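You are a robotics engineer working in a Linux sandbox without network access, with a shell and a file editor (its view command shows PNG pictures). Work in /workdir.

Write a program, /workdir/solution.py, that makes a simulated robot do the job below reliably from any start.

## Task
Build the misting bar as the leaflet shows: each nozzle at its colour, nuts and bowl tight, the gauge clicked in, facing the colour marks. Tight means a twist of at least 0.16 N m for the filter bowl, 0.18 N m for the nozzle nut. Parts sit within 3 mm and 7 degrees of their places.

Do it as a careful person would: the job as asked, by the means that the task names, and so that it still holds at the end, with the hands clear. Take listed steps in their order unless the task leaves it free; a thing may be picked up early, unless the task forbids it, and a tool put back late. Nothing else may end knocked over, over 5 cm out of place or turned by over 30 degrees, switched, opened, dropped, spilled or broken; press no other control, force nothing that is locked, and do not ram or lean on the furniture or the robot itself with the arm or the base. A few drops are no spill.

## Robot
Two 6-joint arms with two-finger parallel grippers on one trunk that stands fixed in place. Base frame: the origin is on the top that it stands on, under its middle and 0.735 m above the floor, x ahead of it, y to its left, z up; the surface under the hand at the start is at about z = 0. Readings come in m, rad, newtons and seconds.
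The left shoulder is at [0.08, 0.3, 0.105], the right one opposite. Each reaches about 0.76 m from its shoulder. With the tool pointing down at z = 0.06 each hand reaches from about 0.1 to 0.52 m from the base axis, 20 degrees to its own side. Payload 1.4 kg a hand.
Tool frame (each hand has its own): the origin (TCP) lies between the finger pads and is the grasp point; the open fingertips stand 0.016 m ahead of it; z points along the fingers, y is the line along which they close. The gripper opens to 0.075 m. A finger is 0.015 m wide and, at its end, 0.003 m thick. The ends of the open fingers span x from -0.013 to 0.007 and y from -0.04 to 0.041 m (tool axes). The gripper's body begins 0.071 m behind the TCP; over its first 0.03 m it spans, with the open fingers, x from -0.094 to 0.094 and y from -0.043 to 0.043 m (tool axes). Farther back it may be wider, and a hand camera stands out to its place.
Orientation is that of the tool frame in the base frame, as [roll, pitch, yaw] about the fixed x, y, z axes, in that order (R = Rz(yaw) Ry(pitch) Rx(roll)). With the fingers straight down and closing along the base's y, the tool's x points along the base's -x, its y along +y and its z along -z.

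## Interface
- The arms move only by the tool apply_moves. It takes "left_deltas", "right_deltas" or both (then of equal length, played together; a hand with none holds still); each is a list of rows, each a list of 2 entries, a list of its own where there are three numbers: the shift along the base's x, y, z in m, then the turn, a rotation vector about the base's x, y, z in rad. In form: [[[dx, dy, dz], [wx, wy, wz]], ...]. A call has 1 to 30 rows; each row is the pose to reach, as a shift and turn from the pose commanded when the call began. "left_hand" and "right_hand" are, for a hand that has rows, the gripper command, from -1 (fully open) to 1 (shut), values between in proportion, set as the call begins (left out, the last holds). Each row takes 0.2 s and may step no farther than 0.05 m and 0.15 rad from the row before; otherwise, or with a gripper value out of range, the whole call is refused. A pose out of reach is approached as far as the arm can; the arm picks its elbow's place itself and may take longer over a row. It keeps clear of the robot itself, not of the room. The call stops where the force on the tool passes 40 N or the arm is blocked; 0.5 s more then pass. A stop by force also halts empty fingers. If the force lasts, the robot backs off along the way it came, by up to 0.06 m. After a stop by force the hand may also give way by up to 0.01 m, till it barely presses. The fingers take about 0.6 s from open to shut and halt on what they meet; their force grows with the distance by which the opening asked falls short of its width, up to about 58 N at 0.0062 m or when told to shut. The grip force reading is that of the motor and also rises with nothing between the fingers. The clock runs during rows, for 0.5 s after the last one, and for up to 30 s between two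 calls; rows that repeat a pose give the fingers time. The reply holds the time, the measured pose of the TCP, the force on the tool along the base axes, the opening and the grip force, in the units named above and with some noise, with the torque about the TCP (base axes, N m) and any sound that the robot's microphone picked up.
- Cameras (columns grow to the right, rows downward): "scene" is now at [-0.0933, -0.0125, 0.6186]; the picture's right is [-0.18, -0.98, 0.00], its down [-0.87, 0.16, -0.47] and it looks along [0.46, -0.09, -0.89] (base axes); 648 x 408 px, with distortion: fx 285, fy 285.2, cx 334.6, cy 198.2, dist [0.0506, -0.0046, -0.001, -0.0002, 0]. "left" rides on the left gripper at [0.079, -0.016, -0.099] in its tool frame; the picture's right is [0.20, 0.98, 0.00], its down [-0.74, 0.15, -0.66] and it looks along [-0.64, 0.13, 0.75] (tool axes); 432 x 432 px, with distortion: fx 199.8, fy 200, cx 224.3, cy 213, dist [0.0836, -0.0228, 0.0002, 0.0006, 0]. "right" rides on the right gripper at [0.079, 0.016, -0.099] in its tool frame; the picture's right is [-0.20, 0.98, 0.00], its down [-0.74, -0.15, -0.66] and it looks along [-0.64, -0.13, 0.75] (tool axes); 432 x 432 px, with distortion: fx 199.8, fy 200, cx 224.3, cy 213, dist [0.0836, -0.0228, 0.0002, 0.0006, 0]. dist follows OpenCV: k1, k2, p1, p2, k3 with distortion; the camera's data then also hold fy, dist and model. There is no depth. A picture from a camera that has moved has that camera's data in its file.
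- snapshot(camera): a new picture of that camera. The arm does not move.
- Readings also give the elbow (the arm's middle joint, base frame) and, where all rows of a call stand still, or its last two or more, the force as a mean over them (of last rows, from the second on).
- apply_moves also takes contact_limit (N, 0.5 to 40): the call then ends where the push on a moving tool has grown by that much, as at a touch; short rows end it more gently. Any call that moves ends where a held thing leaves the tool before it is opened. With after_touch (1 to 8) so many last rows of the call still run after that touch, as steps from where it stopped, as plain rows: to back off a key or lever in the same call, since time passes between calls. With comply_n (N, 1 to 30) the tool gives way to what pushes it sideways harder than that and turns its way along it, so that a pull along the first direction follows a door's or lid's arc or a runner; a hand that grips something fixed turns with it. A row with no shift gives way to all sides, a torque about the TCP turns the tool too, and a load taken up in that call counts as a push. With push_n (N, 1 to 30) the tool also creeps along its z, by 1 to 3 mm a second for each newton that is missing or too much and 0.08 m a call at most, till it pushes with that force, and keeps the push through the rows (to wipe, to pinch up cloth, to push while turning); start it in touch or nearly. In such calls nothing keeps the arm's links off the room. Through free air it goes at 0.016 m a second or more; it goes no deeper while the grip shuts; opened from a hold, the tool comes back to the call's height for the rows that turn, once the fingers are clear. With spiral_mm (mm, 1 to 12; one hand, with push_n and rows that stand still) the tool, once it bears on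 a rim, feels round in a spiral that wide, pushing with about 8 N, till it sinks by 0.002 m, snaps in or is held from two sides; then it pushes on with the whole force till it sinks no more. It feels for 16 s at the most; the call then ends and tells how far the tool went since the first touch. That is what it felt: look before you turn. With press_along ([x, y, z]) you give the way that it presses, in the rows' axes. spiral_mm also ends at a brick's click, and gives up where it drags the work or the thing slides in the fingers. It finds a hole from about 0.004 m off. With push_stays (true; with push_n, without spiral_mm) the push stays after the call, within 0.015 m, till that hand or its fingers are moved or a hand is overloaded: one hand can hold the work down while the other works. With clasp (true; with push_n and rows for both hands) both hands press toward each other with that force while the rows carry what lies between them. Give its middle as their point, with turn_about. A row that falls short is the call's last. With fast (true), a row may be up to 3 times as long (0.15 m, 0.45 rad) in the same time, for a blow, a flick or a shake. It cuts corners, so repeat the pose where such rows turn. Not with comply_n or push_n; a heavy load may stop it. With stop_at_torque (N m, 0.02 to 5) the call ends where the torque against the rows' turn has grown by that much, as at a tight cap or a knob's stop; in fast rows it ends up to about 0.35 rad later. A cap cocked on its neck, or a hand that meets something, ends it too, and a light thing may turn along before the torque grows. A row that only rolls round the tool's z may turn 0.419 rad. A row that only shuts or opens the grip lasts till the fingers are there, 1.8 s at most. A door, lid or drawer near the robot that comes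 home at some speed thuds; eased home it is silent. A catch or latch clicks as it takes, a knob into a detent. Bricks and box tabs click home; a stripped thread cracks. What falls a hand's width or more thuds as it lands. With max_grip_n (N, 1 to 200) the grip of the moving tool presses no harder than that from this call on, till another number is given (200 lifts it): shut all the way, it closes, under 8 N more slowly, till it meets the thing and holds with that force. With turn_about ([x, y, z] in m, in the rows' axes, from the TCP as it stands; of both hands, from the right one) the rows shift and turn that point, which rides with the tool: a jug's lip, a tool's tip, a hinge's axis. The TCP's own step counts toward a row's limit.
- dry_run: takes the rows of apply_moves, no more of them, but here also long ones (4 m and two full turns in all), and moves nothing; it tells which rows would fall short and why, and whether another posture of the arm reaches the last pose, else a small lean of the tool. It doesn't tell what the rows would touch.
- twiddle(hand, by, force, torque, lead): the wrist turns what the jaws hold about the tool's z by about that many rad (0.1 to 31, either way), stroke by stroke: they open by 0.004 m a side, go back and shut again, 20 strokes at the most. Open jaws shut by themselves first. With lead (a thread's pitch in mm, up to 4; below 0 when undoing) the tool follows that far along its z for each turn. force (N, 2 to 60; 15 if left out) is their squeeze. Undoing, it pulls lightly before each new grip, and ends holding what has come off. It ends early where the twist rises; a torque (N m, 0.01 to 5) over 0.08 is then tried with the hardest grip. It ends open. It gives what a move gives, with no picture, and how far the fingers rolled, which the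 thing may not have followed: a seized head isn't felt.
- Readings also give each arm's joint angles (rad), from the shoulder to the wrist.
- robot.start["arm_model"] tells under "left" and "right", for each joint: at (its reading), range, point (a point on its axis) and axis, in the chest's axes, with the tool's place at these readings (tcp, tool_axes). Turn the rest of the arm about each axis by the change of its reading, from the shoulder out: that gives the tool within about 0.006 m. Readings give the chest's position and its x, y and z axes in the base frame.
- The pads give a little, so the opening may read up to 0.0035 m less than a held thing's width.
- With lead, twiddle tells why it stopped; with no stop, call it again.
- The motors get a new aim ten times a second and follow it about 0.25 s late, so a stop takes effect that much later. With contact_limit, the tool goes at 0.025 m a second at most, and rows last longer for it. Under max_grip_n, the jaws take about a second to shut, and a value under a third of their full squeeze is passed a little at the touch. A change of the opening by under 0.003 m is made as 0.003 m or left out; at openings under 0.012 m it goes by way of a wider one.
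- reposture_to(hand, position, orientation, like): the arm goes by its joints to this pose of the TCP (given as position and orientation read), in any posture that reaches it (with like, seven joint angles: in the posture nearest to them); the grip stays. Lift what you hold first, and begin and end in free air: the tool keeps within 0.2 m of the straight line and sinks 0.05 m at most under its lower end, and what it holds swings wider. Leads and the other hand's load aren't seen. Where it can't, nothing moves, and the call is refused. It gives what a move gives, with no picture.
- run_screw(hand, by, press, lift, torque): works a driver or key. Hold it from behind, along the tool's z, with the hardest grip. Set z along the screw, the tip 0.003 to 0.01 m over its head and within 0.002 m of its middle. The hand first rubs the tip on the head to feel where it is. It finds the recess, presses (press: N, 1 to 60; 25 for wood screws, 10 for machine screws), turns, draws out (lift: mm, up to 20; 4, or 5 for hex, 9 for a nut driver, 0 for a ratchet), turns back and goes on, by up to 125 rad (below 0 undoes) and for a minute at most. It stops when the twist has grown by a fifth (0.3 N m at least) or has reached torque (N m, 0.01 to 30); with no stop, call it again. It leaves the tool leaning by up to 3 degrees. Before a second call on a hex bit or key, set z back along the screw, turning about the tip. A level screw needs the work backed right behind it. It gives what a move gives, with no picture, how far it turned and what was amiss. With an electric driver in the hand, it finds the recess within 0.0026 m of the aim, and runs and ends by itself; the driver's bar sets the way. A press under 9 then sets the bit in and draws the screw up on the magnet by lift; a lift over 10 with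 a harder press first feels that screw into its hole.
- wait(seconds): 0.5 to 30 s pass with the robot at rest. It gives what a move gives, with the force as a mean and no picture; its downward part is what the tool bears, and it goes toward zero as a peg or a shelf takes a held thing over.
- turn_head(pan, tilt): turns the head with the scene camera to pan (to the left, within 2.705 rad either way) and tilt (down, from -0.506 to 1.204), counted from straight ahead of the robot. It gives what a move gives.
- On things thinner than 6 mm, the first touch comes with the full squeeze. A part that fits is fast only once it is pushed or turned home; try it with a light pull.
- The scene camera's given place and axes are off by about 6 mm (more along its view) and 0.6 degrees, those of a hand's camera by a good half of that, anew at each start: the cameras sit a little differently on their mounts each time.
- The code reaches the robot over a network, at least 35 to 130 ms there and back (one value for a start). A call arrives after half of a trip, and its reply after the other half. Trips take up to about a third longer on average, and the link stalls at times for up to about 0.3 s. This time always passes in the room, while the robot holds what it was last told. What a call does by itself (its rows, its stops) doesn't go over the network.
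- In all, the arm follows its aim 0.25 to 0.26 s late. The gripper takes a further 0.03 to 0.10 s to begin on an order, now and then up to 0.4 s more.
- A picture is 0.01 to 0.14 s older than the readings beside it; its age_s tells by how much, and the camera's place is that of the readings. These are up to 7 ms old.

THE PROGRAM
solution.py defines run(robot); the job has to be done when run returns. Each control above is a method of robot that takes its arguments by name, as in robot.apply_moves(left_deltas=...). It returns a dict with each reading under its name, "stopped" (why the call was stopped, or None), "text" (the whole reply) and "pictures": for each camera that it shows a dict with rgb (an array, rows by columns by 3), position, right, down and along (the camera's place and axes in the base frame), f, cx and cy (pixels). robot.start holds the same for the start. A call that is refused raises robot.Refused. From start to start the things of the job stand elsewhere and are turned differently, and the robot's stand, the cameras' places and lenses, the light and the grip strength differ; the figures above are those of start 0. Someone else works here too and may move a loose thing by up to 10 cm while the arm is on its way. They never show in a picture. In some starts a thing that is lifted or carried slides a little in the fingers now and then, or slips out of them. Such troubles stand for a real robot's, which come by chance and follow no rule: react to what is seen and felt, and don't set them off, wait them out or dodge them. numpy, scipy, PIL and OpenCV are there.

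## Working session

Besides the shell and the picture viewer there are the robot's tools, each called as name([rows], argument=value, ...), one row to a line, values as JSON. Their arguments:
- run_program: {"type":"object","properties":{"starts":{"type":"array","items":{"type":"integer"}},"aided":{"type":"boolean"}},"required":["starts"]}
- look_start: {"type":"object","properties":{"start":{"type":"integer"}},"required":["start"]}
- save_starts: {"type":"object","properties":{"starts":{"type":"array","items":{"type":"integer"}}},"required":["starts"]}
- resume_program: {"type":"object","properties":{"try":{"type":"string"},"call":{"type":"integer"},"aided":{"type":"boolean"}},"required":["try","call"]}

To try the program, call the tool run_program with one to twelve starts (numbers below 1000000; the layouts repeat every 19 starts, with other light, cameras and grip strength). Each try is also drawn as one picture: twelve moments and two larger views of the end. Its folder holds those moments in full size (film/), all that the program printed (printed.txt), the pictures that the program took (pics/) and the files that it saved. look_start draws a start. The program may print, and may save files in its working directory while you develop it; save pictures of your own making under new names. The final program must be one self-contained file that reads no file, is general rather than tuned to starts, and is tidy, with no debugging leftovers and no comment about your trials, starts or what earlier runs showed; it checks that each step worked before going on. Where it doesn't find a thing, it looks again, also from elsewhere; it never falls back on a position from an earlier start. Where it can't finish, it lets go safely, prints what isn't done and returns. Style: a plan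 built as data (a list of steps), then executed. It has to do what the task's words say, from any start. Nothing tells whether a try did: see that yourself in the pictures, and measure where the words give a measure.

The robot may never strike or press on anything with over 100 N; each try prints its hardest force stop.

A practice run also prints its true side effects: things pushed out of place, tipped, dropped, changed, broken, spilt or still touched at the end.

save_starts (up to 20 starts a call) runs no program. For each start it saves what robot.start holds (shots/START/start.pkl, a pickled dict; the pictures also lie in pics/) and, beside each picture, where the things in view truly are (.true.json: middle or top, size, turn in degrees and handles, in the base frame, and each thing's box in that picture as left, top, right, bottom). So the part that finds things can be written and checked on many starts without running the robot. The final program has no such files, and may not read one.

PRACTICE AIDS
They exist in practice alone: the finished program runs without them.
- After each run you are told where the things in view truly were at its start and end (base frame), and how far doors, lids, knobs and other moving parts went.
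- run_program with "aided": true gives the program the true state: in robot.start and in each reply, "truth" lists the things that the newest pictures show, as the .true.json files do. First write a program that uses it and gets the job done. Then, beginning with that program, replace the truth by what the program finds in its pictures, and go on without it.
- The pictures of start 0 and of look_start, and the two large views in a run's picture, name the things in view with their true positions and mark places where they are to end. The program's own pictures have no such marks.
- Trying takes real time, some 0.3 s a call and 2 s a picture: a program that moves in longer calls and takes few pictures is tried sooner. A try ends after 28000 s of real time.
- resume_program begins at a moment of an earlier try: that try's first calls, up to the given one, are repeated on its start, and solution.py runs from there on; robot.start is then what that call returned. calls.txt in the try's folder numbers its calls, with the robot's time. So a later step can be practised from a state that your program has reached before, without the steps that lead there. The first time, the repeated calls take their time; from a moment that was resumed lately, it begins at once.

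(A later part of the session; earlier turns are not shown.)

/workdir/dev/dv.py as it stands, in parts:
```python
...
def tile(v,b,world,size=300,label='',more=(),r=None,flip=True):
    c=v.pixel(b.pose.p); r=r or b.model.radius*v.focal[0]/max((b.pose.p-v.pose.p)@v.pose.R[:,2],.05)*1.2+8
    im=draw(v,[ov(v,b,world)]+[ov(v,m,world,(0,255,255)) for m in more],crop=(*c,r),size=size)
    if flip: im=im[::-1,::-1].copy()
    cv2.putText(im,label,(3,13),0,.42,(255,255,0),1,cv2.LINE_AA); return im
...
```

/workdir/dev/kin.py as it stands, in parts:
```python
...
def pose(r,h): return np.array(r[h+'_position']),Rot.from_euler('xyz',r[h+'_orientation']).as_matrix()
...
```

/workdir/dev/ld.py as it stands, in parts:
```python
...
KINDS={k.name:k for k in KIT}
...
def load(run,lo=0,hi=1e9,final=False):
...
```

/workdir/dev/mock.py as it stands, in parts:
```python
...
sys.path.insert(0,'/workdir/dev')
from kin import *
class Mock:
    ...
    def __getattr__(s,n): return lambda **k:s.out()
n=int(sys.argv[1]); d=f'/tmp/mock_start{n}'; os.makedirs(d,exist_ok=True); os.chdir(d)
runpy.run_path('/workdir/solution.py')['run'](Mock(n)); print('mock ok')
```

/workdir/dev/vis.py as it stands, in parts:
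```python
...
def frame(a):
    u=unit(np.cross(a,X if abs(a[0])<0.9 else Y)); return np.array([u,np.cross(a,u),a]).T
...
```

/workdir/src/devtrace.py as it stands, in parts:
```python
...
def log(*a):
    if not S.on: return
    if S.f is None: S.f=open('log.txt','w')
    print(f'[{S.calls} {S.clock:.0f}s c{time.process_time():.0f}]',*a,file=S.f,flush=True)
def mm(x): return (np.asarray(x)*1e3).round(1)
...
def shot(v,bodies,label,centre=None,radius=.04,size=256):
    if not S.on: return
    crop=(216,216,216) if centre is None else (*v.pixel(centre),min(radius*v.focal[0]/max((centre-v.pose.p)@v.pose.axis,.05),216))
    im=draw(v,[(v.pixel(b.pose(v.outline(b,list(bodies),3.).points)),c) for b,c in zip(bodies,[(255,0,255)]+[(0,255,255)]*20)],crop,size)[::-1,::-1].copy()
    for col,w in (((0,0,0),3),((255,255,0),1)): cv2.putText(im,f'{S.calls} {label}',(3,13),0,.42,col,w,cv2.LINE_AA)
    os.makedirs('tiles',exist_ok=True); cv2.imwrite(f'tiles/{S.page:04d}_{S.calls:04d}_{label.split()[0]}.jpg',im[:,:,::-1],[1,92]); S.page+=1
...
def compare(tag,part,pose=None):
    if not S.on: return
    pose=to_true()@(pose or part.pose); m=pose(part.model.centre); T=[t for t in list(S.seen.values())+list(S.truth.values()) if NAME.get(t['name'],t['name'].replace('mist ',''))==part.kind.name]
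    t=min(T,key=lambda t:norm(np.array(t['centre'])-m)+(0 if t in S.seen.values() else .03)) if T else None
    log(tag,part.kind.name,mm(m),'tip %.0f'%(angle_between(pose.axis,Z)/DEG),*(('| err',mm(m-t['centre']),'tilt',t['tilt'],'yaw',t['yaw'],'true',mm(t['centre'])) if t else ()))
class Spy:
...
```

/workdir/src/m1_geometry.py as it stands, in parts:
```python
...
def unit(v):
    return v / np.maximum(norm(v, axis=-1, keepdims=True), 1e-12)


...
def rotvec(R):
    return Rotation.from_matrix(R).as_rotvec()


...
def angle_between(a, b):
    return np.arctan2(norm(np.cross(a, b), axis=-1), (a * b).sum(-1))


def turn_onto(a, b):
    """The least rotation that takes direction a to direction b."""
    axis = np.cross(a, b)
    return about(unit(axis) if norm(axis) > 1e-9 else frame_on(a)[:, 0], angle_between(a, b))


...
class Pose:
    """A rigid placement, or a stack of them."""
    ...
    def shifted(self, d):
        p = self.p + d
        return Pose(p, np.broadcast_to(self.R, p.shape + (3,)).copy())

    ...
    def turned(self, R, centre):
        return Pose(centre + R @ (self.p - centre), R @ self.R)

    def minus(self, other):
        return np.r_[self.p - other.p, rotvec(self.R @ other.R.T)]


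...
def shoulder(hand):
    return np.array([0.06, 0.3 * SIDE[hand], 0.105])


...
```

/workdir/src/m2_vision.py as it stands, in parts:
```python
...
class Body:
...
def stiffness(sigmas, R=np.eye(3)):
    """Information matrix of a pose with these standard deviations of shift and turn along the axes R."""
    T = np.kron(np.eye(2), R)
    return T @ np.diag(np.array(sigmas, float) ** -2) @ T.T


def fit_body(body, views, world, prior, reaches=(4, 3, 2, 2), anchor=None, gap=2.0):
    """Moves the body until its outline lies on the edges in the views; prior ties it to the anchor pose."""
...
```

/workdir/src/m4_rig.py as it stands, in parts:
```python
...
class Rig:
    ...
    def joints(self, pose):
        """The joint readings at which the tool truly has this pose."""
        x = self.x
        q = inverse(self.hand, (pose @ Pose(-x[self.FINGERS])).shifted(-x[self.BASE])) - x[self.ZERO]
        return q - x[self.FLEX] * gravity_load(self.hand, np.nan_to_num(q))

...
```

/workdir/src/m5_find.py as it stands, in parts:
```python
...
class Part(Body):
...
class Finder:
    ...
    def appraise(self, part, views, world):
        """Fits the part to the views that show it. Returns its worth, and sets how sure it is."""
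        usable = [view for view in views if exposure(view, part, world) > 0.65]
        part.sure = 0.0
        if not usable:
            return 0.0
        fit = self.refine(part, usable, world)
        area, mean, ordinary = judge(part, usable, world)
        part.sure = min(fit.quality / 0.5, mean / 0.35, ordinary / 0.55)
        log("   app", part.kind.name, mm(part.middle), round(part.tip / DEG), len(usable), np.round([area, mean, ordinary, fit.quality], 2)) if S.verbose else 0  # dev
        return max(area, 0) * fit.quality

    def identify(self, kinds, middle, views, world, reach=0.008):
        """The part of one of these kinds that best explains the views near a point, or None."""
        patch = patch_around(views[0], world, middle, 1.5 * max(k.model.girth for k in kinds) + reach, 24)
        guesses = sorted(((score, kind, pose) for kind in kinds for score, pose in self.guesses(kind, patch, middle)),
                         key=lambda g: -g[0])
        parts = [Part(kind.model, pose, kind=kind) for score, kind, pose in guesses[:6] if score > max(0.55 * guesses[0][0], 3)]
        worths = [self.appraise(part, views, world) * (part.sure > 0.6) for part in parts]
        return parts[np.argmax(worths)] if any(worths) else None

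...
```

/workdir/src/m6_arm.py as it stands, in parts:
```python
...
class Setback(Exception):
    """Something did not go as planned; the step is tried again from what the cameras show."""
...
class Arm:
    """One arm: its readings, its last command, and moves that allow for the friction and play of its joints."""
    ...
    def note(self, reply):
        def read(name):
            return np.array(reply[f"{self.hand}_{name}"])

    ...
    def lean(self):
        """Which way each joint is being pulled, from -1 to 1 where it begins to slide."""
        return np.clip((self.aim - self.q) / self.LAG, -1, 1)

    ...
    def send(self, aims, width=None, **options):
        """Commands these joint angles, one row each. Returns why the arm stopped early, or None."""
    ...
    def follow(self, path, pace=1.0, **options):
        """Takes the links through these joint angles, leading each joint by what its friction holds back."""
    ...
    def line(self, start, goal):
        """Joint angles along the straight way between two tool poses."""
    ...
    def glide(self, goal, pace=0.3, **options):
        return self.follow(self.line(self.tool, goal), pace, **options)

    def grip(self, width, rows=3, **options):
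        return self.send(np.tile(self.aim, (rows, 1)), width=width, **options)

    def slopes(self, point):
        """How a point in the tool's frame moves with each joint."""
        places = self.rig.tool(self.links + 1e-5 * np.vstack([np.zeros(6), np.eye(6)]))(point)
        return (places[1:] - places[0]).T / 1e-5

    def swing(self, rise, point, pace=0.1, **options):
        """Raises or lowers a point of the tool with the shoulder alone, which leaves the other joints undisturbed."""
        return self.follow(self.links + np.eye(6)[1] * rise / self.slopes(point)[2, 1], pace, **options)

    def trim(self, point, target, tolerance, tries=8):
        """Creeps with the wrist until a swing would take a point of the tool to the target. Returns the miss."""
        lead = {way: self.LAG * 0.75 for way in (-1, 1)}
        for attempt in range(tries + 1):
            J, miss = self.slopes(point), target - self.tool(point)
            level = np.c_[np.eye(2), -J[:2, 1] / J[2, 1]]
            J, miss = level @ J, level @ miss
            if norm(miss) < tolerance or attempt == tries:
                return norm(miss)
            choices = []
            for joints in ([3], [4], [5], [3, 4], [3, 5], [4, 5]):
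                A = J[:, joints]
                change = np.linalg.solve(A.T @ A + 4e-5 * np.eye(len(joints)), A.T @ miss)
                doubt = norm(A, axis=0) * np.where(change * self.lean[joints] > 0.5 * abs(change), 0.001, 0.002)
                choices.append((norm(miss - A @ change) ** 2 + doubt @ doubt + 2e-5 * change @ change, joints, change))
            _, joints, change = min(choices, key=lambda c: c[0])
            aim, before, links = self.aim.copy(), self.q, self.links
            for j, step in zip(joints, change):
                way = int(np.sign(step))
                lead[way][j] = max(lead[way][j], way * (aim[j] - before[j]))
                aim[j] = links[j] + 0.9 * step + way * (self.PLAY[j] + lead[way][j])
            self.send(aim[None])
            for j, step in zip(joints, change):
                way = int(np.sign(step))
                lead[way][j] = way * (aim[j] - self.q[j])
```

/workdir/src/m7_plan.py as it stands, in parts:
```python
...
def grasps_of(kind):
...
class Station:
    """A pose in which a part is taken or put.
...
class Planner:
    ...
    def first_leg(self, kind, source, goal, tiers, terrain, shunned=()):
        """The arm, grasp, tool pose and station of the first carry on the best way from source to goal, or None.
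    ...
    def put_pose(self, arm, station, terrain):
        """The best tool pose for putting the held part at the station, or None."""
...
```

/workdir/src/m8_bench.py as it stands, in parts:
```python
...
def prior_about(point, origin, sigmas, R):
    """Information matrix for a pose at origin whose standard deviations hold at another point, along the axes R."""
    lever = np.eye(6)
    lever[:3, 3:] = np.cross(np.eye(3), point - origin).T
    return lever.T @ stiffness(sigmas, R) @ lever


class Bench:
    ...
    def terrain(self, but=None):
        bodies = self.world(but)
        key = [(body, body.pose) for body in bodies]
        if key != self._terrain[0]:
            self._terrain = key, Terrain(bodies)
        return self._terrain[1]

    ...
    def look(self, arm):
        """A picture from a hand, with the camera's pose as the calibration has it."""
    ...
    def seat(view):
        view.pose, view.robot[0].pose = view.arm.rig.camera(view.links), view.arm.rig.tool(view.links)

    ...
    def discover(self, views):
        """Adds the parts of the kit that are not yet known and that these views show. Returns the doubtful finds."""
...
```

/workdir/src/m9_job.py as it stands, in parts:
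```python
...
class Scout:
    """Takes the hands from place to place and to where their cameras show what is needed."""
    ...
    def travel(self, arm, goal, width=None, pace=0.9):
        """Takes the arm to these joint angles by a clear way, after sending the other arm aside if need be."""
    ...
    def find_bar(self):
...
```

```bash
cd /workdir && git init -q 2>/dev/null; printf 'runs\nshots\npics\nstart0\n*.pkl\n__pycache__\n' > .gitignore; mv src/m9_job.py src/m9_scout.py; python3 - <<'E'
p='/workdir/src/m5_find.py'; s=open(p).read()
s=s.replace("min(fit.quality / 0.5, mean / 0.35, ordinary / 0.55)","min(fit.quality / (0.42 if len(usable) > 1 else 0.52), mean / 0.35, ordinary / 0.55)").replace("(part.sure > 0.6)","(part.sure > 0.7)")
open(p,'w').write(s)
p='/workdir/src/m6_arm.py'; s=open(p).read()
a=s.index("    def swing"); b=s.index("    def trim")
s=s[:a]+'''    def swing(self, rise, point, step=0.006, **options):
        """Raises or lowers a point of the tool with the shoulder alone, which leaves the other joints undisturbed."""
        change = rise / self.slopes(point)[2, 1]
        way = np.sign(change)
        begin = self.aim[1] if way * self.lean[1] > 0.6 else self.q[1] + way * self.LAG[1]
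        share = np.linspace(0, 1, int(abs(rise) / step) + 3)[1:]
        aims = np.tile(self.aim, (len(share), 1))
        aims[:, 1] = begin + change * (1 - (1 - share) ** 1.6)
        return self.send(aims, **options)

    def sink_to(self, height, point, tolerance=0.0006, tries=3):
        """Swings a point of the tool down to a height, and returns by how much it has stayed above it."""
        for _ in range(tries):
            above = self.tool(point)[2] - height
            if above < tolerance:
                break
            self.swing(-above + (0.0004 if above > 0.003 else 0), point)
        return self.tool(point)[2] - height

'''+s[b:]
s=s.replace("            if norm(miss) < tolerance or attempt == tries:\n","            trail.append(mm(miss))  # dev\n            if norm(miss) < tolerance or attempt == tries:\n                log('  trim', *trail)  # dev\n")
s=s.replace("        lead = {way","        trail = []  # dev\n        lead = {way")
s=s.replace("            aim, before, links = self.aim.copy()","            trail.append(joints)  # dev\n            aim, before, links = self.aim.copy()")
open(p,'w').write(s)
E
cat > src/ma_hands.py <<'E'
from m9_scout import *  # dev

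# ---------------------------------------------------------------- taking and putting parts

FOOT = np.zeros(3)
PAD = np.array([0.001, 0, 0.01])


class Handler(Scout):
    """Picks parts up, checks how they sit in the fingers, and puts them down or into holes."""

    def recheck(self, part, view):
        """Brings a loose part's pose up to date from a close view. Returns whether it is still where it was."""
        bench, before = self.bench, part.pose
        world = bench.world(part)
        bench.finder.appraise(part, [view], world)
        shot(view, [part], f"recheck {part.sure:.2f}", part.middle)  # dev
        compare(f"recheck {part.sure:.2f}", part)  # dev
        if part.sure < 1:
            again = bench.finder.identify([part.kind], before(part.model.centre), [view], world, 0.02)
            if again is None:
                bench.parts.remove(part)
                raise Setback(f"the {part.kind.name} is not where it was")
            part.pose, part.sure = again.pose, again.sure
            compare(f"again {part.sure:.2f}", part)  # dev
        return (norm(part.middle - before(part.model.centre)) < 0.008
                and angle_between(part.pose.axis, before.axis) < 15 * DEG)

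    def raised(self, arm, tool, lift, more):
        """Joint angles of the tool lifted straight up, and then swung up some more."""
        q = arm.rig.joints(tool.shifted(lift * Z))
        return q - np.eye(6)[1] * more / norm((tool.p - shoulder(arm.hand))[:2])

    def pick(self, arm, part, tool, width, force=15):
        """Takes the part with the tool at this pose, as corrected by a last look, and lifts it."""
        opening, before = min(width + 0.014, arm.OPEN), part.pose
        self.travel(arm, self.raised(arm, tool, 0.025, 0.015), opening)
        if not self.recheck(part, self.bench.look(arm)):
            raise Setback(f"the {part.kind.name} has moved")
        grip_point = before.inv(tool(PAD))[2] * Z
        turn = turn_onto(before.axis, part.pose.axis) if part.kind.round else part.pose.R @ before.R.T
        tool = tool.turned(turn, before(grip_point)).shifted(part.pose(grip_point) - before(grip_point))
        above = tool.shifted(0.025 * Z)
        if arm.follow(np.vstack([arm.rig.joints(above), arm.line(above, tool.shifted(0.005 * Z))]), 0.25):
            raise Setback("the hand met something on its way down")
        arm.trim(PAD, tool(PAD), 0.0009, 4)
        arm.sink_to(tool(PAD)[2], PAD)
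        log("pick at", mm(arm.tool(PAD) - tool(PAD)), rotvec(arm.tool.R @ tool.R.T) / DEG)  # dev
        arm.grip(0, 4, max_grip_n=force)
        log("gripped", arm.width, width)  # dev
        if not -0.0045 < arm.width - width < 0.003:
            arm.grip(opening)
            arm.glide(above)
            raise Setback(f"the fingers missed the {part.kind.name}")
        held = arm.tool.inv @ part.pose
        held = held.turned(turn_onto(held.axis, unit(held.axis * [1, 0, 1])), held(grip_point))
        arm.part, arm.in_hand = part, held.shifted(-Y * held(grip_point)[1])
        self.bench.parts.remove(part)
        arm.follow(np.vstack([arm.line(arm.tool, above), self.raised(arm, tool, 0.025, 0.01)]), 0.3)
        self.gauge_hold(arm, self.bench.look(arm))

    def gauge_hold(self, arm, view, sigmas=(0.002, 0.0004, 0.001, 0.015, 0.1, 0.02)):
        """Measures how the part sits between the fingers."""
        part, tool = arm.part, arm.tool
        part.pose = anchor = tool @ arm.in_hand
        prior = prior_about(tool(PAD), part.pose.p, sigmas, tool.R)
        fit = fit_body(part, [view], self.bench.world(), prior, (6, 4, 3, 2, 2), anchor, 1.5)
        shot(view, [part], f"held {fit.quality:.2f} {fit.count}", part.middle)  # dev
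        change = (tool.inv @ part.pose).minus(arm.in_hand)  # dev
        log("held %.2f" % fit.quality, fit.count, mm(change[:3]), (change[3:] / DEG).round(1), "w", arm.width)  # dev
        compare("  ", part)  # dev
        if fit.quality > 0.35:
            arm.in_hand = tool.inv @ part.pose
        return fit.quality > 0.35

    def sight_bar(self, view, parts=()):
        """The bar's pose as this view has it, which takes out what is left of the arm's errors."""
        bench = self.bench
        bar = Body(bench.bar.model, bench.bar.pose)
        world = [b for b in bench.world() if b is not bench.bar] + list(parts)
        prior = prior_about(view.arm.tool.p, bar.pose.p, (0.002, 0.002, 0.001, 0.003, 0.003, 0.005), np.eye(3))
        fit = fit_body(bar, [view], world, prior, (6, 4, 3, 2), gap=3.0)
        point = bench.bar.pose.inv(view.arm.tool.p)  # dev
        log("bar %.2f" % fit.quality, fit.count, mm(bar.pose(point) - bench.bar.pose(point)), rotvec(bar.pose.R @ bench.bar.pose.R.T) / DEG)  # dev
        return bar

    def let_go(self, arm, pose=None, gap=0.009):
        part = arm.part
        part.pose = pose or arm.tool @ arm.in_hand
        arm.grip(min(arm.width + gap, arm.OPEN))
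        arm.part = arm.in_hand = None
        self.bench.parts.append(part)
        return part

    def back_off(self, arm, rise):
        arm.swing(rise, PAD, 0.012)

    def enter(self, arm, seat, mouth, clear=0.0035, depth=0.0025, tries=5):
        """Lowers the held part's foot through the mouth of a hole. seat and mouth are in the bar's frame."""
        bench = self.bench
        station = Station(bench.bar.pose @ seat, lift=mouth[2] - seat.p[2] + clear, mouth=mouth, gap=0.004)
        tool = self.planner.put_pose(arm, Station(station.pose.shifted(0.006 * Z), station.lift - 0.006, mouth=mouth, gap=0.004), bench.terrain())
        if tool is None:
            raise Setback("no way to put it")
        hover = tool.shifted((station.lift - 0.006) * Z)
        self.travel(arm, self.raised(arm, hover, 0, 0.012))
        arm.follow(arm.rig.joints(hover), 0.2)
        for attempt in range(tries):
            view = bench.look(arm)
            self.gauge_hold(arm, view, (0.001, 0.0003, 0.001, 0.01, 0.04, 0.02))
            bar = self.sight_bar(view, [arm.part])
            shot(view, [arm.part, bar], "hover", bar.pose(mouth), 0.03, 256)  # dev
            foot, target = arm.in_hand.p, bar.pose(mouth)
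            log("hover", mm(arm.tool(foot) - target), "tip %.1f" % ((arm.part.tip) / DEG))  # dev
            arm.trim(foot, target, 0.00035)
            arm.swing(target[2] - depth - 0.002 - arm.tool(foot)[2], foot, 0.002)
            log("down", mm(arm.tool(foot) - target), arm.force, arm.lean)  # dev
            view = bench.look(arm)  # dev
            self.gauge_hold(arm, view, (0.001, 0.0003, 0.001, 0.01, 0.04, 0.02))  # dev
            shot(view, [arm.part, self.sight_bar(view, [arm.part])], "down", bar.pose(mouth), 0.03, 256)  # dev
            if arm.tool(arm.in_hand.p)[2] < target[2] - depth:
                return bar.pose
            arm.swing(target[2] + clear - arm.tool(foot)[2], foot)
        raise Setback("it does not go in")
E
cat > solution.py <<'E'
import os; os.environ['OMP_NUM_THREADS']='1'
import sys; sys.path.insert(0,'/workdir/src')
from ma_hands import *
import traceback
def do(s,kind,y,seat_z,mouth_z,final,clear=.0035,force=15):
    b=s.bench; seat=Pose(np.array([0,y,seat_z])*MM); mouth=np.array([0,y,mouth_z])*MM
    goal=Station(b.bar.pose@seat.shifted(.006*Z),lift=mouth[2]-seat.p[2]+clear-.006,tilt=(10 if kind in(NUT,BOWL) else 60)*DEG,mouth=mouth,gap=.004)
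    part=min((p for p in b.parts if p.kind is kind and not p.placed),key=lambda p:norm(p.middle-goal.pose.p)+p.tip)
    log('=====',kind.name,y)
    leg=s.planner.first_leg(kind,Station(part.pose),goal,[],b.terrain(part))
    arm,g,tool,_=leg; G=grasps_of(kind); log(arm.hand,'tilt',G.tilt[g]/DEG,'style',G.style[g],arm.rig.joints(tool))
    s.pick(arm,part,tool,G.width[g],force)
    bar=s.enter(arm,seat,mouth,clear)
    foot=arm.in_hand.p
    left=arm.sink_to(bar(seat.p)[2]+final,foot); log('sunk',mm(left),mm(arm.tool(foot)-bar(seat.p)),arm.force,arm.lean)
    v=b.look(arm); s.gauge_hold(arm,v)
    return arm,seat
def done(s,arm,seat):
    b=s.bench
    part=s.let_go(arm,b.bar.pose@seat); part.placed=True; s.back_off(arm,.03); v=b.look(arm)
    f=fit_body(part,[v],b.world(),stiffness([.001,.001,.005,.05,.05,.01]),(8,6,4,3,2)); shot(v,[part],'after %.2f'%f.quality,part.middle); compare('after',part); log(mm(b.bar.pose.inv(part.pose.p)))
    part.pose=b.bar.pose@Pose([0,seat.p[1],part.pose.p[2]])
    return part
def run(robot):
    cv2.setNumThreads(1)
    try:
        s=Handler(Spy(robot)); s.find_bar(); s.survey()
        for job in [(SCREEN,FILTER_Y,62,79,0),(STRAINER,PORT_Y[0],62.5,79,.004),(STRAINER,PORT_Y[3],62.5,79,.004),(NOZZLES['blue'],PORT_Y[3],79.5,83.2,0),(STRAINER,PORT_Y[1],62.5,79,.004),(NOZZLES['yellow'],PORT_Y[1],79.5,83.2,0)]:
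            done(s,*do(s,*job))
    except Exception: log(traceback.format_exc()); print(traceback.format_exc()[-300:])
E
cat > dev/mock2.py <<'E'
# replay the survey of an earlier run for the state, then run kinematically with stale pictures (catches crashes only)
from ld import *
import runpy,types
exec(open('/workdir/dev/mock.py').read().split('n=int(sys.argv')[0].replace('from kin import *','from kin import pose,Rot,ik,rv,lg,margin'))
run=sys.argv[1]; n=int(run.split('start')[-1]); V=load(run,final=True,hi=62); d=f'/tmp/mock_start{n}'; os.makedirs(d,exist_ok=True); os.chdir(d)
import m9_scout
def survey(s):
    for a in s.arms: a.rig.x=[v for v in V if v.hand==a.hand][-1].x
    f=f'/tmp/parts_{run}.pkl'
    if not os.path.exists(f): s.bench.discover(V); pickle.dump([(p.kind.name,p.pose) for p in s.bench.parts],open(f,'wb'))
    s.bench.parts=[Part(KINDS[k].model,p,kind=KINDS[k]) for k,p in pickle.load(open(f,'rb'))]
m9_scout.Scout.survey=survey
import ma_hands as H
H.Handler.recheck=lambda s,p,v:True
og=Arm.grip
op=H.Handler.pick
def pick(s,arm,part,tool,width,*a,**k): arm.want=width; return op(s,arm,part,tool,width,*a,**k)
H.Handler.pick=pick
Arm.grip=lambda s,w,*a,**k:og(s,max(w,getattr(s,'want',0)),*a,**k)
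Arm.LAG=Arm.LAG*1e-3; Arm.PLAY=Arm.PLAY*0
runpy.run_path('/workdir/solution.py')['run'](Mock(n)); print('mock ok')
E
cd dev; python3 mock2.py 008_start0; grep -v found /tmp/mock_start0/log.txt | cut -c1-170 | tail -40
```

```text
y", line 29, in run
    done(s,*do(s,*job))
            ~~^^^^^^^^
  File "/workdir/solution.py", line 11, in do
    arm,g,tool,_=leg; G=grasps_of(kind); log(arm.hand,'tilt',G.tilt[g]/DEG,'style',G.style[g],arm.rig.joints(tool))
    ^^^^^^^^^^^^
TypeError: cannot unpack non-iterable NoneType object

mock ok
[72 0s c13] down [-0.2 -0.  -4.5] [-0.6 -0.7 -0.6] [ 0.  0. -0. -0.  0.  0.]
[73 0s c13] held 0.00 86 [-0.  0. -0.] [-0.  0.  0.] w 0.011700000000000002
[73 0s c13]    blue nozzle [ 375.4 -176.5   93.9] tip 2
[73 0s c13] bar 0.01 722 [ 0.7 -0.7  0.1] [-0.001 -0.003 -0.013]
[73 0s c13] sunk -0.8 [-0.2 -0.  -0.8] [-0.6 -0.7 -0.6] [ 0.  0. -0. -0.  0.  0.]
[74 0s c13] held 0.00 86 [-0.  0. -0.] [-0.  0.  0.] w 0.011700000000000002
[74 0s c13]    blue nozzle [ 375.4 -176.5   93.9] tip 2
[77 0s c13] after blue nozzle [ 376.  -176.    94.4] tip 0
[77 0s c13] [  -0. -168.   79.]
[77 0s c13] ===== strainer -56
[77 0s c13] right tilt -20.0 style 1 [ 1.398  0.838  0.996  0.896  1.61  -0.012]
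[80 0s c13]   trim [0.2 0.8]
[81 0s c13] pick at [-0.2 -0.8  0.4] [-0.541  0.102 -0.   ]
[82 0s c13] gripped 0.0178 0.0178
[84 0s c13] held 0.00 122 [-0.  0. -0.] [-0.  0.  0.] w 0.0178
[84 0s c13]    strainer [168.6 203.4  45.3] tip 1
[87 0s c14] held 0.00 98 [-0. -0. -0.] [-0.  0.  0.] w 0.0178
[87 0s c14]    strainer [375.9 -64.1  92.8] tip 0
[87 0s c14] bar 0.02 992 [1.  0.8 0. ] [-0.002 -0.007  0.018]
[87 0s c14] hover [-1.  -0.8  3.4] tip 0.0
[88 0s c14]   trim [1.2 0.9] [3] [0.1 0.1]
[89 0s c14] down [-0.3 -0.3 -4.5] [-0.6 -0.7 -0.6] [ 0. -0.  0. -0.  0. -0.]
[90 0s c14] held 0.00 96 [-0.  0. -0.] [-0.  0.  0.] w 0.0178
[90 0s c14]    strainer [376.8 -63.4  84.9] tip 1
[90 0s c14] bar 0.02 1001 [-0.7  0.2 -0.2] [ 0.009  0.002 -0.014]
[91 0s c14] sunk 0.4 [-0.8 -0.6  4.4] [-0.6 -0.7 -0.6] [ 0.  0. -0.  0.  0.  0.]
[92 0s c14] held 0.00 83 [-0. -0. -0.] [-0.  0.  0.] w 0.0178
[92 0s c14]    strainer [376.5 -63.6  77.3] tip 2
[95 0s c14] after strainer [376.  -64.   72.7] tip 0
[95 0s c14] [  0.  -56.   62.4]
[95 0s c14] ===== yellow nozzle -56
[95 0s c14] Traceback (most recent call last):
  File "/workdir/solution.py", line 29, in run
    done(s,*do(s,*job))
            ~~^^^^^^^^
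  File "/workdir/solution.py", line 11, in do
    arm,g,tool,_=leg; G=grasps_of(kind); log(arm.hand,'tilt',G.tilt[g]/DEG,'style',G.style[g],arm.rig.joints(tool))
    ^^^^^^^^^^^^
TypeError: cannot unpack non-iterable NoneType object
```

```bash
cd /workdir && python3 - <<'E'
s=open('solution.py').read()
a=s.index("def run(robot)")
s=s[:a]+'''def nut(s,y):
    b=s.bench
    arm,seat=do(s,NUT,y,90,110.3,0,.004)
    foot=arm.in_hand.p; v=b.look(arm); bar=s.sight_bar(v,[arm.part]); t=bar.pose(np.array([0,y,82])*MM)
    arm.trim(foot,t,.0004)
    for k in range(6):
        arm.swing(-.004,foot,.002); log('nut down',mm(arm.tool(foot)-bar.pose(np.array([0,y,0])*MM)),arm.force,arm.lean)
        if arm.lean[1]>=1 and (arm.aim-arm.q)[1]>.032: break
    v=b.look(arm); s.gauge_hold(arm,v)
    for k in range(5):
        r=arm.note(s.robot.twiddle(hand=arm.hand,by=3.2,force=15,torque=.25,lead=1.5)); arm.aim=arm.q; arm.aim_known=False
        log('twiddle',mm(arm.tool(foot)-bar.pose(np.array([0,y,0])*MM)),arm.q,arm.force,arm.moment,arm.width)
        v=b.look(arm); p=Part(NUT.model,Pose(bar.pose(np.array([0,y,74])*MM)),kind=NUT)
        f=fit_body(p,[v],b.world(),stiffness([.0005,.0005,.005,.02,.02,.01]),(8,6,4,3,2)); shot(v,[p],'tw %.2f'%f.quality,p.middle); compare('tw',p)
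    arm.part=None; arm.grip(.04); s.back_off(arm,.04); b.parts.append(p); p.placed=True
def run(robot):
    cv2.setNumThreads(1)
    s=Handler(Spy(robot)); s.find_bar(); s.survey()
    for job in [(SCREEN,FILTER_Y,62,79,0),(STRAINER,PORT_Y[3],62.5,79,.004),(NOZZLES['blue'],PORT_Y[3],79.5,83.2,0),PORT_Y[3],(STRAINER,PORT_Y[0],62.5,79,.004),(NOZZLES['red'],PORT_Y[0],79.5,83.2,0)]:
        try:
            if isinstance(job,tuple): done(s,*do(s,*job))
            else: nut(s,job)
        except Exception:
            log(traceback.format_exc()[-700:]); print(traceback.format_exc()[-100:])
            if any(a.part for a in s.arms): return
'''
open('solution.py','w').write(s)
E
cd dev; python3 mock2.py 008_start0; cd ..; git add -A >/dev/null; git commit -qm wip
```

```text
mock ok
bash: git: command not found
bash: git: command not found
```

run_program(starts=[0,7,9,4], aided=true)

```text
start 0: the program ran to its end; ended at 475 s after 182 calls; force stops 0; side effects: mb strainer0 is still touched; picture: runs/009_start0/film.png
truly, at the start (base frame, m): filter screen middle [0.222, 0.119, 0.036], turned -11.0 degrees; thimble strainer middle [0.307, 0.239, 0.02], turned -88.0 degrees; red mist nozzle middle [0.292, -0.364, 0.025], turned 70.0 degrees; thimble strainer middle [0.202, 0.2, 0.02], turned 98.0 degrees; yellow mist nozzle middle [0.206, -0.284, 0.016], turned -66.0 degrees; thimble strainer middle [0.168, 0.202, 0.011], turned -76.0 degrees; green mist nozzle middle [0.304, -0.406, 0.025], turned 21.0 degrees; thimble strainer middle [0.193, 0.314, 0.02], turned -158.0 degrees; blue mist nozzle middle [0.279, -0.302, 0.025], turned -166.0 degrees; filter bowl middle [0.397, 0.304, 0.033], turned 38.0 degrees; pressure gauge middle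 [0.465, 0.25, 0.047], turned -65.0 degrees; nozzle nut middle [0.352, -0.257, 0.02], turned 88.0 degrees; nozzle nut middle [0.344, -0.374, 0.02], turned -100.0 degrees; nozzle nut middle [0.401, -0.298, 0.02], turned 70.0 degrees; nozzle nut middle [0.497, -0.32, 0.02], turned 89.0 degrees; yellow t-shirt middle [0.337, -0.561, 0.031], its own corners (two of the hem, then the upper outer ends) [[0.348, -0.593, 0.009], [0.355, -0.567, 0.001], [0.423, -0.503, 0.001], [0.237, -0.588, 0.002]], the middle of its top edge [0.32, -0.517, 0.002], 21% lying open
truly, at the end (base frame, m): filter screen middle [0.375, 0.12, 0.095], turned -2.0 degrees; thimble strainer middle [0.308, 0.238, 0.051], turned -89.0 degrees; red mist nozzle middle [0.292, -0.364, 0.025], turned 70.0 degrees; thimble strainer middle [0.376, -0.176, 0.074], turned 46.0 degrees; yellow mist nozzle middle [0.205, -0.284, 0.017], turned -65.0 degrees; thimble strainer middle [0.168, 0.202, 0.011], turned -76.0 degrees; green mist nozzle middle [0.304, -0.406, 0.025], turned 21.0 degrees; thimble strainer middle [0.193, 0.314, 0.02], turned -158.0 degrees; blue mist nozzle middle [0.279, -0.303, 0.025], turned -164.0 degrees; filter bowl middle [0.397, 0.304, 0.033], turned 38.0 degrees; pressure gauge middle [0.465, 0.25, 0.047], turned -65.0 degrees; nozzle nut middle [0.376, -0.176, 0.085], turned -2.0 degrees; nozzle nut middle [0.344, -0.374, 0.02], turned -101.0 degrees; nozzle nut middle [0.401, -0.298, 0.02], turned 69.0 degrees; nozzle nut middle [0.497, -0.32, 0.02], turned 89.0 degrees; misting bar middle [0.371, -0.016, 0.044], turned -90.0 degrees
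back(f"the fingers missed the {part.kind.name}")
m6_arm.Setback: the fingers missed the blue nozzle

 {arm.hand} arm cannot get out of the way")
m6_arm.Setback: the right arm cannot get out of the way

start 7: the program crashed; ended at 46 s after 20 calls; force stops 0; side effects: none; picture: runs/009_start7/film.png
truly, at the start (base frame, m): filter screen middle [0.34, 0.188, 0.036], turned -79.0 degrees; thimble strainer middle [0.275, 0.115, 0.02], turned 136.0 degrees; red mist nozzle middle [0.245, -0.445, 0.033], turned -90.0 degrees; thimble strainer middle [0.242, 0.068, 0.02], turned 136.0 degrees; yellow mist nozzle middle [0.28, -0.341, 0.025], turned 93.0 degrees; thimble strainer middle [0.167, 0.055, 0.011], turned 176.0 degrees; green mist nozzle middle [0.293, -0.49, 0.025], turned 32.0 degrees; thimble strainer middle [0.205, 0.232, 0.02], turned 75.0 degrees; blue mist nozzle middle [0.275, -0.407, 0.025], turned -75.0 degrees; filter bowl middle [0.395, 0.24, 0.039], turned -90.0 degrees; pressure gauge middle [0.501, 0.187, 0.019], turned -71.0 degrees; nozzle nut middle [0.37, -0.364, 0.02], turned 87.0 degrees; nozzle nut middle [0.312, -0.537, 0.02], turned -167.0 degrees; nozzle nut middle [0.462, -0.415, 0.02], turned -172.0 degrees; nozzle nut middle [0.465, -0.527, 0.02], turned 20.0 degrees; yellow t-shirt middle [0.337, -0.661, 0.031], its own corners (two of the hem, then the upper outer ends) [[0.348, -0.693, 0.009], [0.355, -0.667, 0.001], [0.423, -0.603, 0.001], [0.237, -0.688, 0.002]], the middle of its top edge [0.32, -0.617, 0.002], 21% lying open
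truly, at the end (base frame, m): filter screen middle [0.34, 0.188, 0.036], turned -79.0 degrees; thimble strainer middle [0.275, 0.115, 0.02], turned 136.0 degrees; red mist nozzle middle [0.245, -0.445, 0.033], turned -90.0 degrees; thimble strainer middle [0.242, 0.068, 0.02], turned 136.0 degrees; yellow mist nozzle middle [0.28, -0.341, 0.025], turned 93.0 degrees; thimble strainer middle [0.167, 0.055, 0.011], turned 176.0 degrees; green mist nozzle middle [0.293, -0.49, 0.025], turned 32.0 degrees; thimble strainer middle [0.205, 0.232, 0.02], turned 75.0 degrees; blue mist nozzle middle [0.275, -0.407, 0.025], turned -75.0 degrees; filter bowl middle [0.411, 0.239, 0.039], turned -67.0 degrees; pressure gauge middle [0.501, 0.187, 0.019], turned -71.0 degrees; nozzle nut middle [0.37, -0.364, 0.02], turned 87.0 degrees; nozzle nut middle [0.312, -0.537, 0.02], turned -167.0 degrees; nozzle nut middle [0.462, -0.415, 0.02], turned -172.0 degrees; nozzle nut middle [0.465, -0.527, 0.02], turned 20.0 degrees; yellow t-shirt middle [0.337, -0.661, 0.031], its own corners (two of the hem, then the upper outer ends) [[0.348, -0.693, 0.009], [0.355, -0.667, 0.001], [0.423, -0.603, 0.001], [0.237, -0.688, 0.002]], the middle of its top edge [0.32, -0.617, 0.002], 21% lying open
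Traceback (most recent call last):
  File "solution.py", line 41, in run
    s=Handler(Spy(robot)); s.find_bar(); s.survey()
                                         ~~~~~~~~^^
  File "/workdir/src/m9_scout.py", line 102, in survey
    view = self.look_from_best(arm, worth, 0.016)
  File "/workdir/src/m9_scout.py", line 65, in look_from_best
    self.travel(arm, q[order[0]], arm.OPEN)
    ~~~~~~~~~~~^^^^^^^^^^^^^^^^^^^^^^^^^^^^
  File "/workdir/src/m9_scout.py", line 43, in travel
    raise Setback(f"the {arm.hand} arm was stopped: {stopped}")
m6_arm.Setback: the left arm was stopped: stopped in row 12 (left hand): the arm was blocked (forearm on something outside); the commanded pose is now the measured one

start 9: the program crashed; ended at 33 s after 16 calls; force stops 0; side effects: none; picture: runs/009_start9/film.png
truly, at the start (base frame, m): filter screen middle [0.314, 0.222, 0.036], turned -121.0 degrees; thimble strainer middle [0.263, 0.065, 0.02], turned 48.0 degrees; red mist nozzle middle [0.298, -0.464, 0.025], turned -110.0 degrees; thimble strainer middle [0.267, 0.137, 0.02], turned -116.0 degrees; yellow mist nozzle middle [0.282, -0.369, 0.025], turned -83.0 degrees; thimble strainer middle [0.149, 0.047, 0.011], turned -98.0 degrees; green mist nozzle middle [0.207, -0.505, 0.016], turned -118.0 degrees; thimble strainer middle [0.195, 0.167, 0.02], turned -176.0 degrees; blue mist nozzle middle [0.245, -0.395, 0.033], turned -90.0 degrees; filter bowl middle [0.395, 0.24, 0.039], turned -90.0 degrees; pressure gauge middle [0.419, 0.18, 0.019], turned -62.0 degrees; nozzle nut middle [0.331, -0.377, 0.02], turned 100.0 degrees; nozzle nut middle [0.367, -0.534, 0.02], turned -60.0 degrees; nozzle nut middle [0.51, -0.419, 0.02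], turned 93.0 degrees; nozzle nut middle [0.417, -0.541, 0.02], turned 180.0 degrees; yellow t-shirt middle [0.337, -0.661, 0.031], its own corners (two of the hem, then the upper outer ends) [[0.348, -0.693, 0.009], [0.355, -0.667, 0.001], [0.423, -0.603, 0.001], [0.237, -0.688, 0.002]], the middle of its top edge [0.32, -0.617, 0.002], 21% lying open
truly, at the end (base frame, m): filter screen middle [0.314, 0.222, 0.036], turned -121.0 degrees; thimble strainer middle [0.263, 0.065, 0.02], turned 48.0 degrees; red mist nozzle middle [0.298, -0.464, 0.025], turned -110.0 degrees; yellow mist nozzle middle [0.282, -0.369, 0.025], turned -83.0 degrees; thimble strainer middle [0.149, 0.047, 0.011], turned -98.0 degrees; green mist nozzle middle [0.207, -0.505, 0.016], turned -118.0 degrees; thimble strainer middle [0.195, 0.167, 0.02], turned -176.0 degrees; blue mist nozzle middle [0.245, -0.395, 0.033], turned -90.0 degrees; filter bowl middle [0.395, 0.24, 0.039], turned -90.0 degrees; pressure gauge middle [0.419, 0.18, 0.019], turned -62.0 degrees; nozzle nut middle [0.331, -0.377, 0.02], turned 100.0 degrees; nozzle nut middle [0.367, -0.534, 0.02], turned -60.0 degrees; nozzle nut middle [0.51, -0.419, 0.02], turned 93.0 degrees; nozzle nut middle [0.417, -0.541, 0.02], turned 180.0 degrees; yellow t-shirt middle [0.337, -0.661, 0.031], its own corners (two of the hem, then the upper outer ends) [[0.348, -0.693, 0.009], [0.355, -0.667, 0.001], [0.423, -0.603, 0.001], [0.237, -0.688, 0.002]], the middle of its top edge [0.32, -0.617, 0.002], 21% lying open; misting bar middle [0.37, -0.116, 0.044], turned -90.0 degrees
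Traceback (most recent call last):
  File "solution.py", line 41, in run
    s=Handler(Spy(robot)); s.find_bar(); s.survey()
                                         ~~~~~~~~^^
  File "/workdir/src/m9_scout.py", line 102, in survey
    view = self.look_from_best(arm, worth, 0.016)
  File "/workdir/src/m9_scout.py", line 65, in look_from_best
    self.travel(arm, q[order[0]], arm.OPEN)
    ~~~~~~~~~~~^^^^^^^^^^^^^^^^^^^^^^^^^^^^
  File "/workdir/src/m9_scout.py", line 43, in travel
    raise Setback(f"the {arm.hand} arm was stopped: {stopped}")
m6_arm.Setback: the left arm was stopped: stopped in row 8 (left hand): the arm was blocked (forearm on something outside); the commanded pose is now the measured one

start 4: the program ran to its end; ended at 147 s after 62 calls; force stops 0; side effects: mb strainer2 is still touched; picture: runs/009_start4/film.png
truly, at the start (base frame, m): filter screen middle [0.143, 0.239, 0.027], turned 130.0 degrees; thimble strainer middle [0.311, 0.385, 0.02], turned 35.0 degrees; red mist nozzle middle [0.289, -0.278, 0.025], turned -117.0 degrees; thimble strainer middle [0.206, 0.153, 0.02], turned -180.0 degrees; yellow mist nozzle middle [0.217, -0.198, 0.025], turned -176.0 degrees; thimble strainer middle [0.295, 0.157, 0.02], turned 131.0 degrees; green mist nozzle middle [0.336, -0.374, 0.025], turned 175.0 degrees; thimble strainer middle [0.297, 0.242, 0.02], turned -90.0 degrees; blue mist nozzle middle [0.297, -0.225, 0.025], turned -125.0 degrees; filter bowl middle [0.386, 0.395, 0.033], turned -32.0 degrees; pressure gauge middle [0.455, 0.348, 0.019], turned -78.0 degrees; nozzle nut middle [0.355, -0.235, 0.02], turned -90.0 degrees; nozzle nut middle [0.355, -0.31, 0.02], turned -90.0 degrees; nozzle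 nut middle [0.498, -0.223, 0.02], turned -36.0 degrees; nozzle nut middle [0.497, -0.343, 0.02], turned -19.0 degrees; yellow t-shirt middle [0.337, -0.511, 0.031], its own corners (two of the hem, then the upper outer ends) [[0.348, -0.543, 0.009], [0.355, -0.517, 0.001], [0.423, -0.453, 0.001], [0.237, -0.538, 0.002]], the middle of its top edge [0.32, -0.467, 0.002], 21% lying open
truly, at the end (base frame, m): thimble strainer middle [0.311, 0.385, 0.02], turned 35.0 degrees; thimble strainer middle [0.206, 0.153, 0.02], turned -180.0 degrees; yellow mist nozzle middle [0.217, -0.198, 0.025], turned -176.0 degrees; thimble strainer middle [0.296, 0.157, 0.05], turned 134.0 degrees; green mist nozzle middle [0.336, -0.374, 0.025], turned 175.0 degrees; thimble strainer middle [0.297, 0.242, 0.02], turned -90.0 degrees; filter bowl middle [0.411, 0.431, 0.033], turned 52.0 degrees; pressure gauge middle [0.455, 0.348, 0.019], turned -79.0 degrees; nozzle nut middle [0.355, -0.31, 0.02], turned -90.0 degrees; nozzle nut middle [0.497, -0.343, 0.02], turned -19.0 degrees; misting bar middle [0.37, 0.034, 0.044], turned -90.0 degrees; misting bar work board middle [0.355, 0.03, 0.015], turned -90.0 degrees; misting bar leaflet middle [0.636, 0.03, 0.133], turned -90.0 degrees
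"the {arm.hand} arm was stopped: {stopped}")
m6_arm.Setback: the left arm was stopped: out of reach

ands.py", line 104, in enter
    raise Setback("no way to put it")
m6_arm.Setback: no way to put it
```

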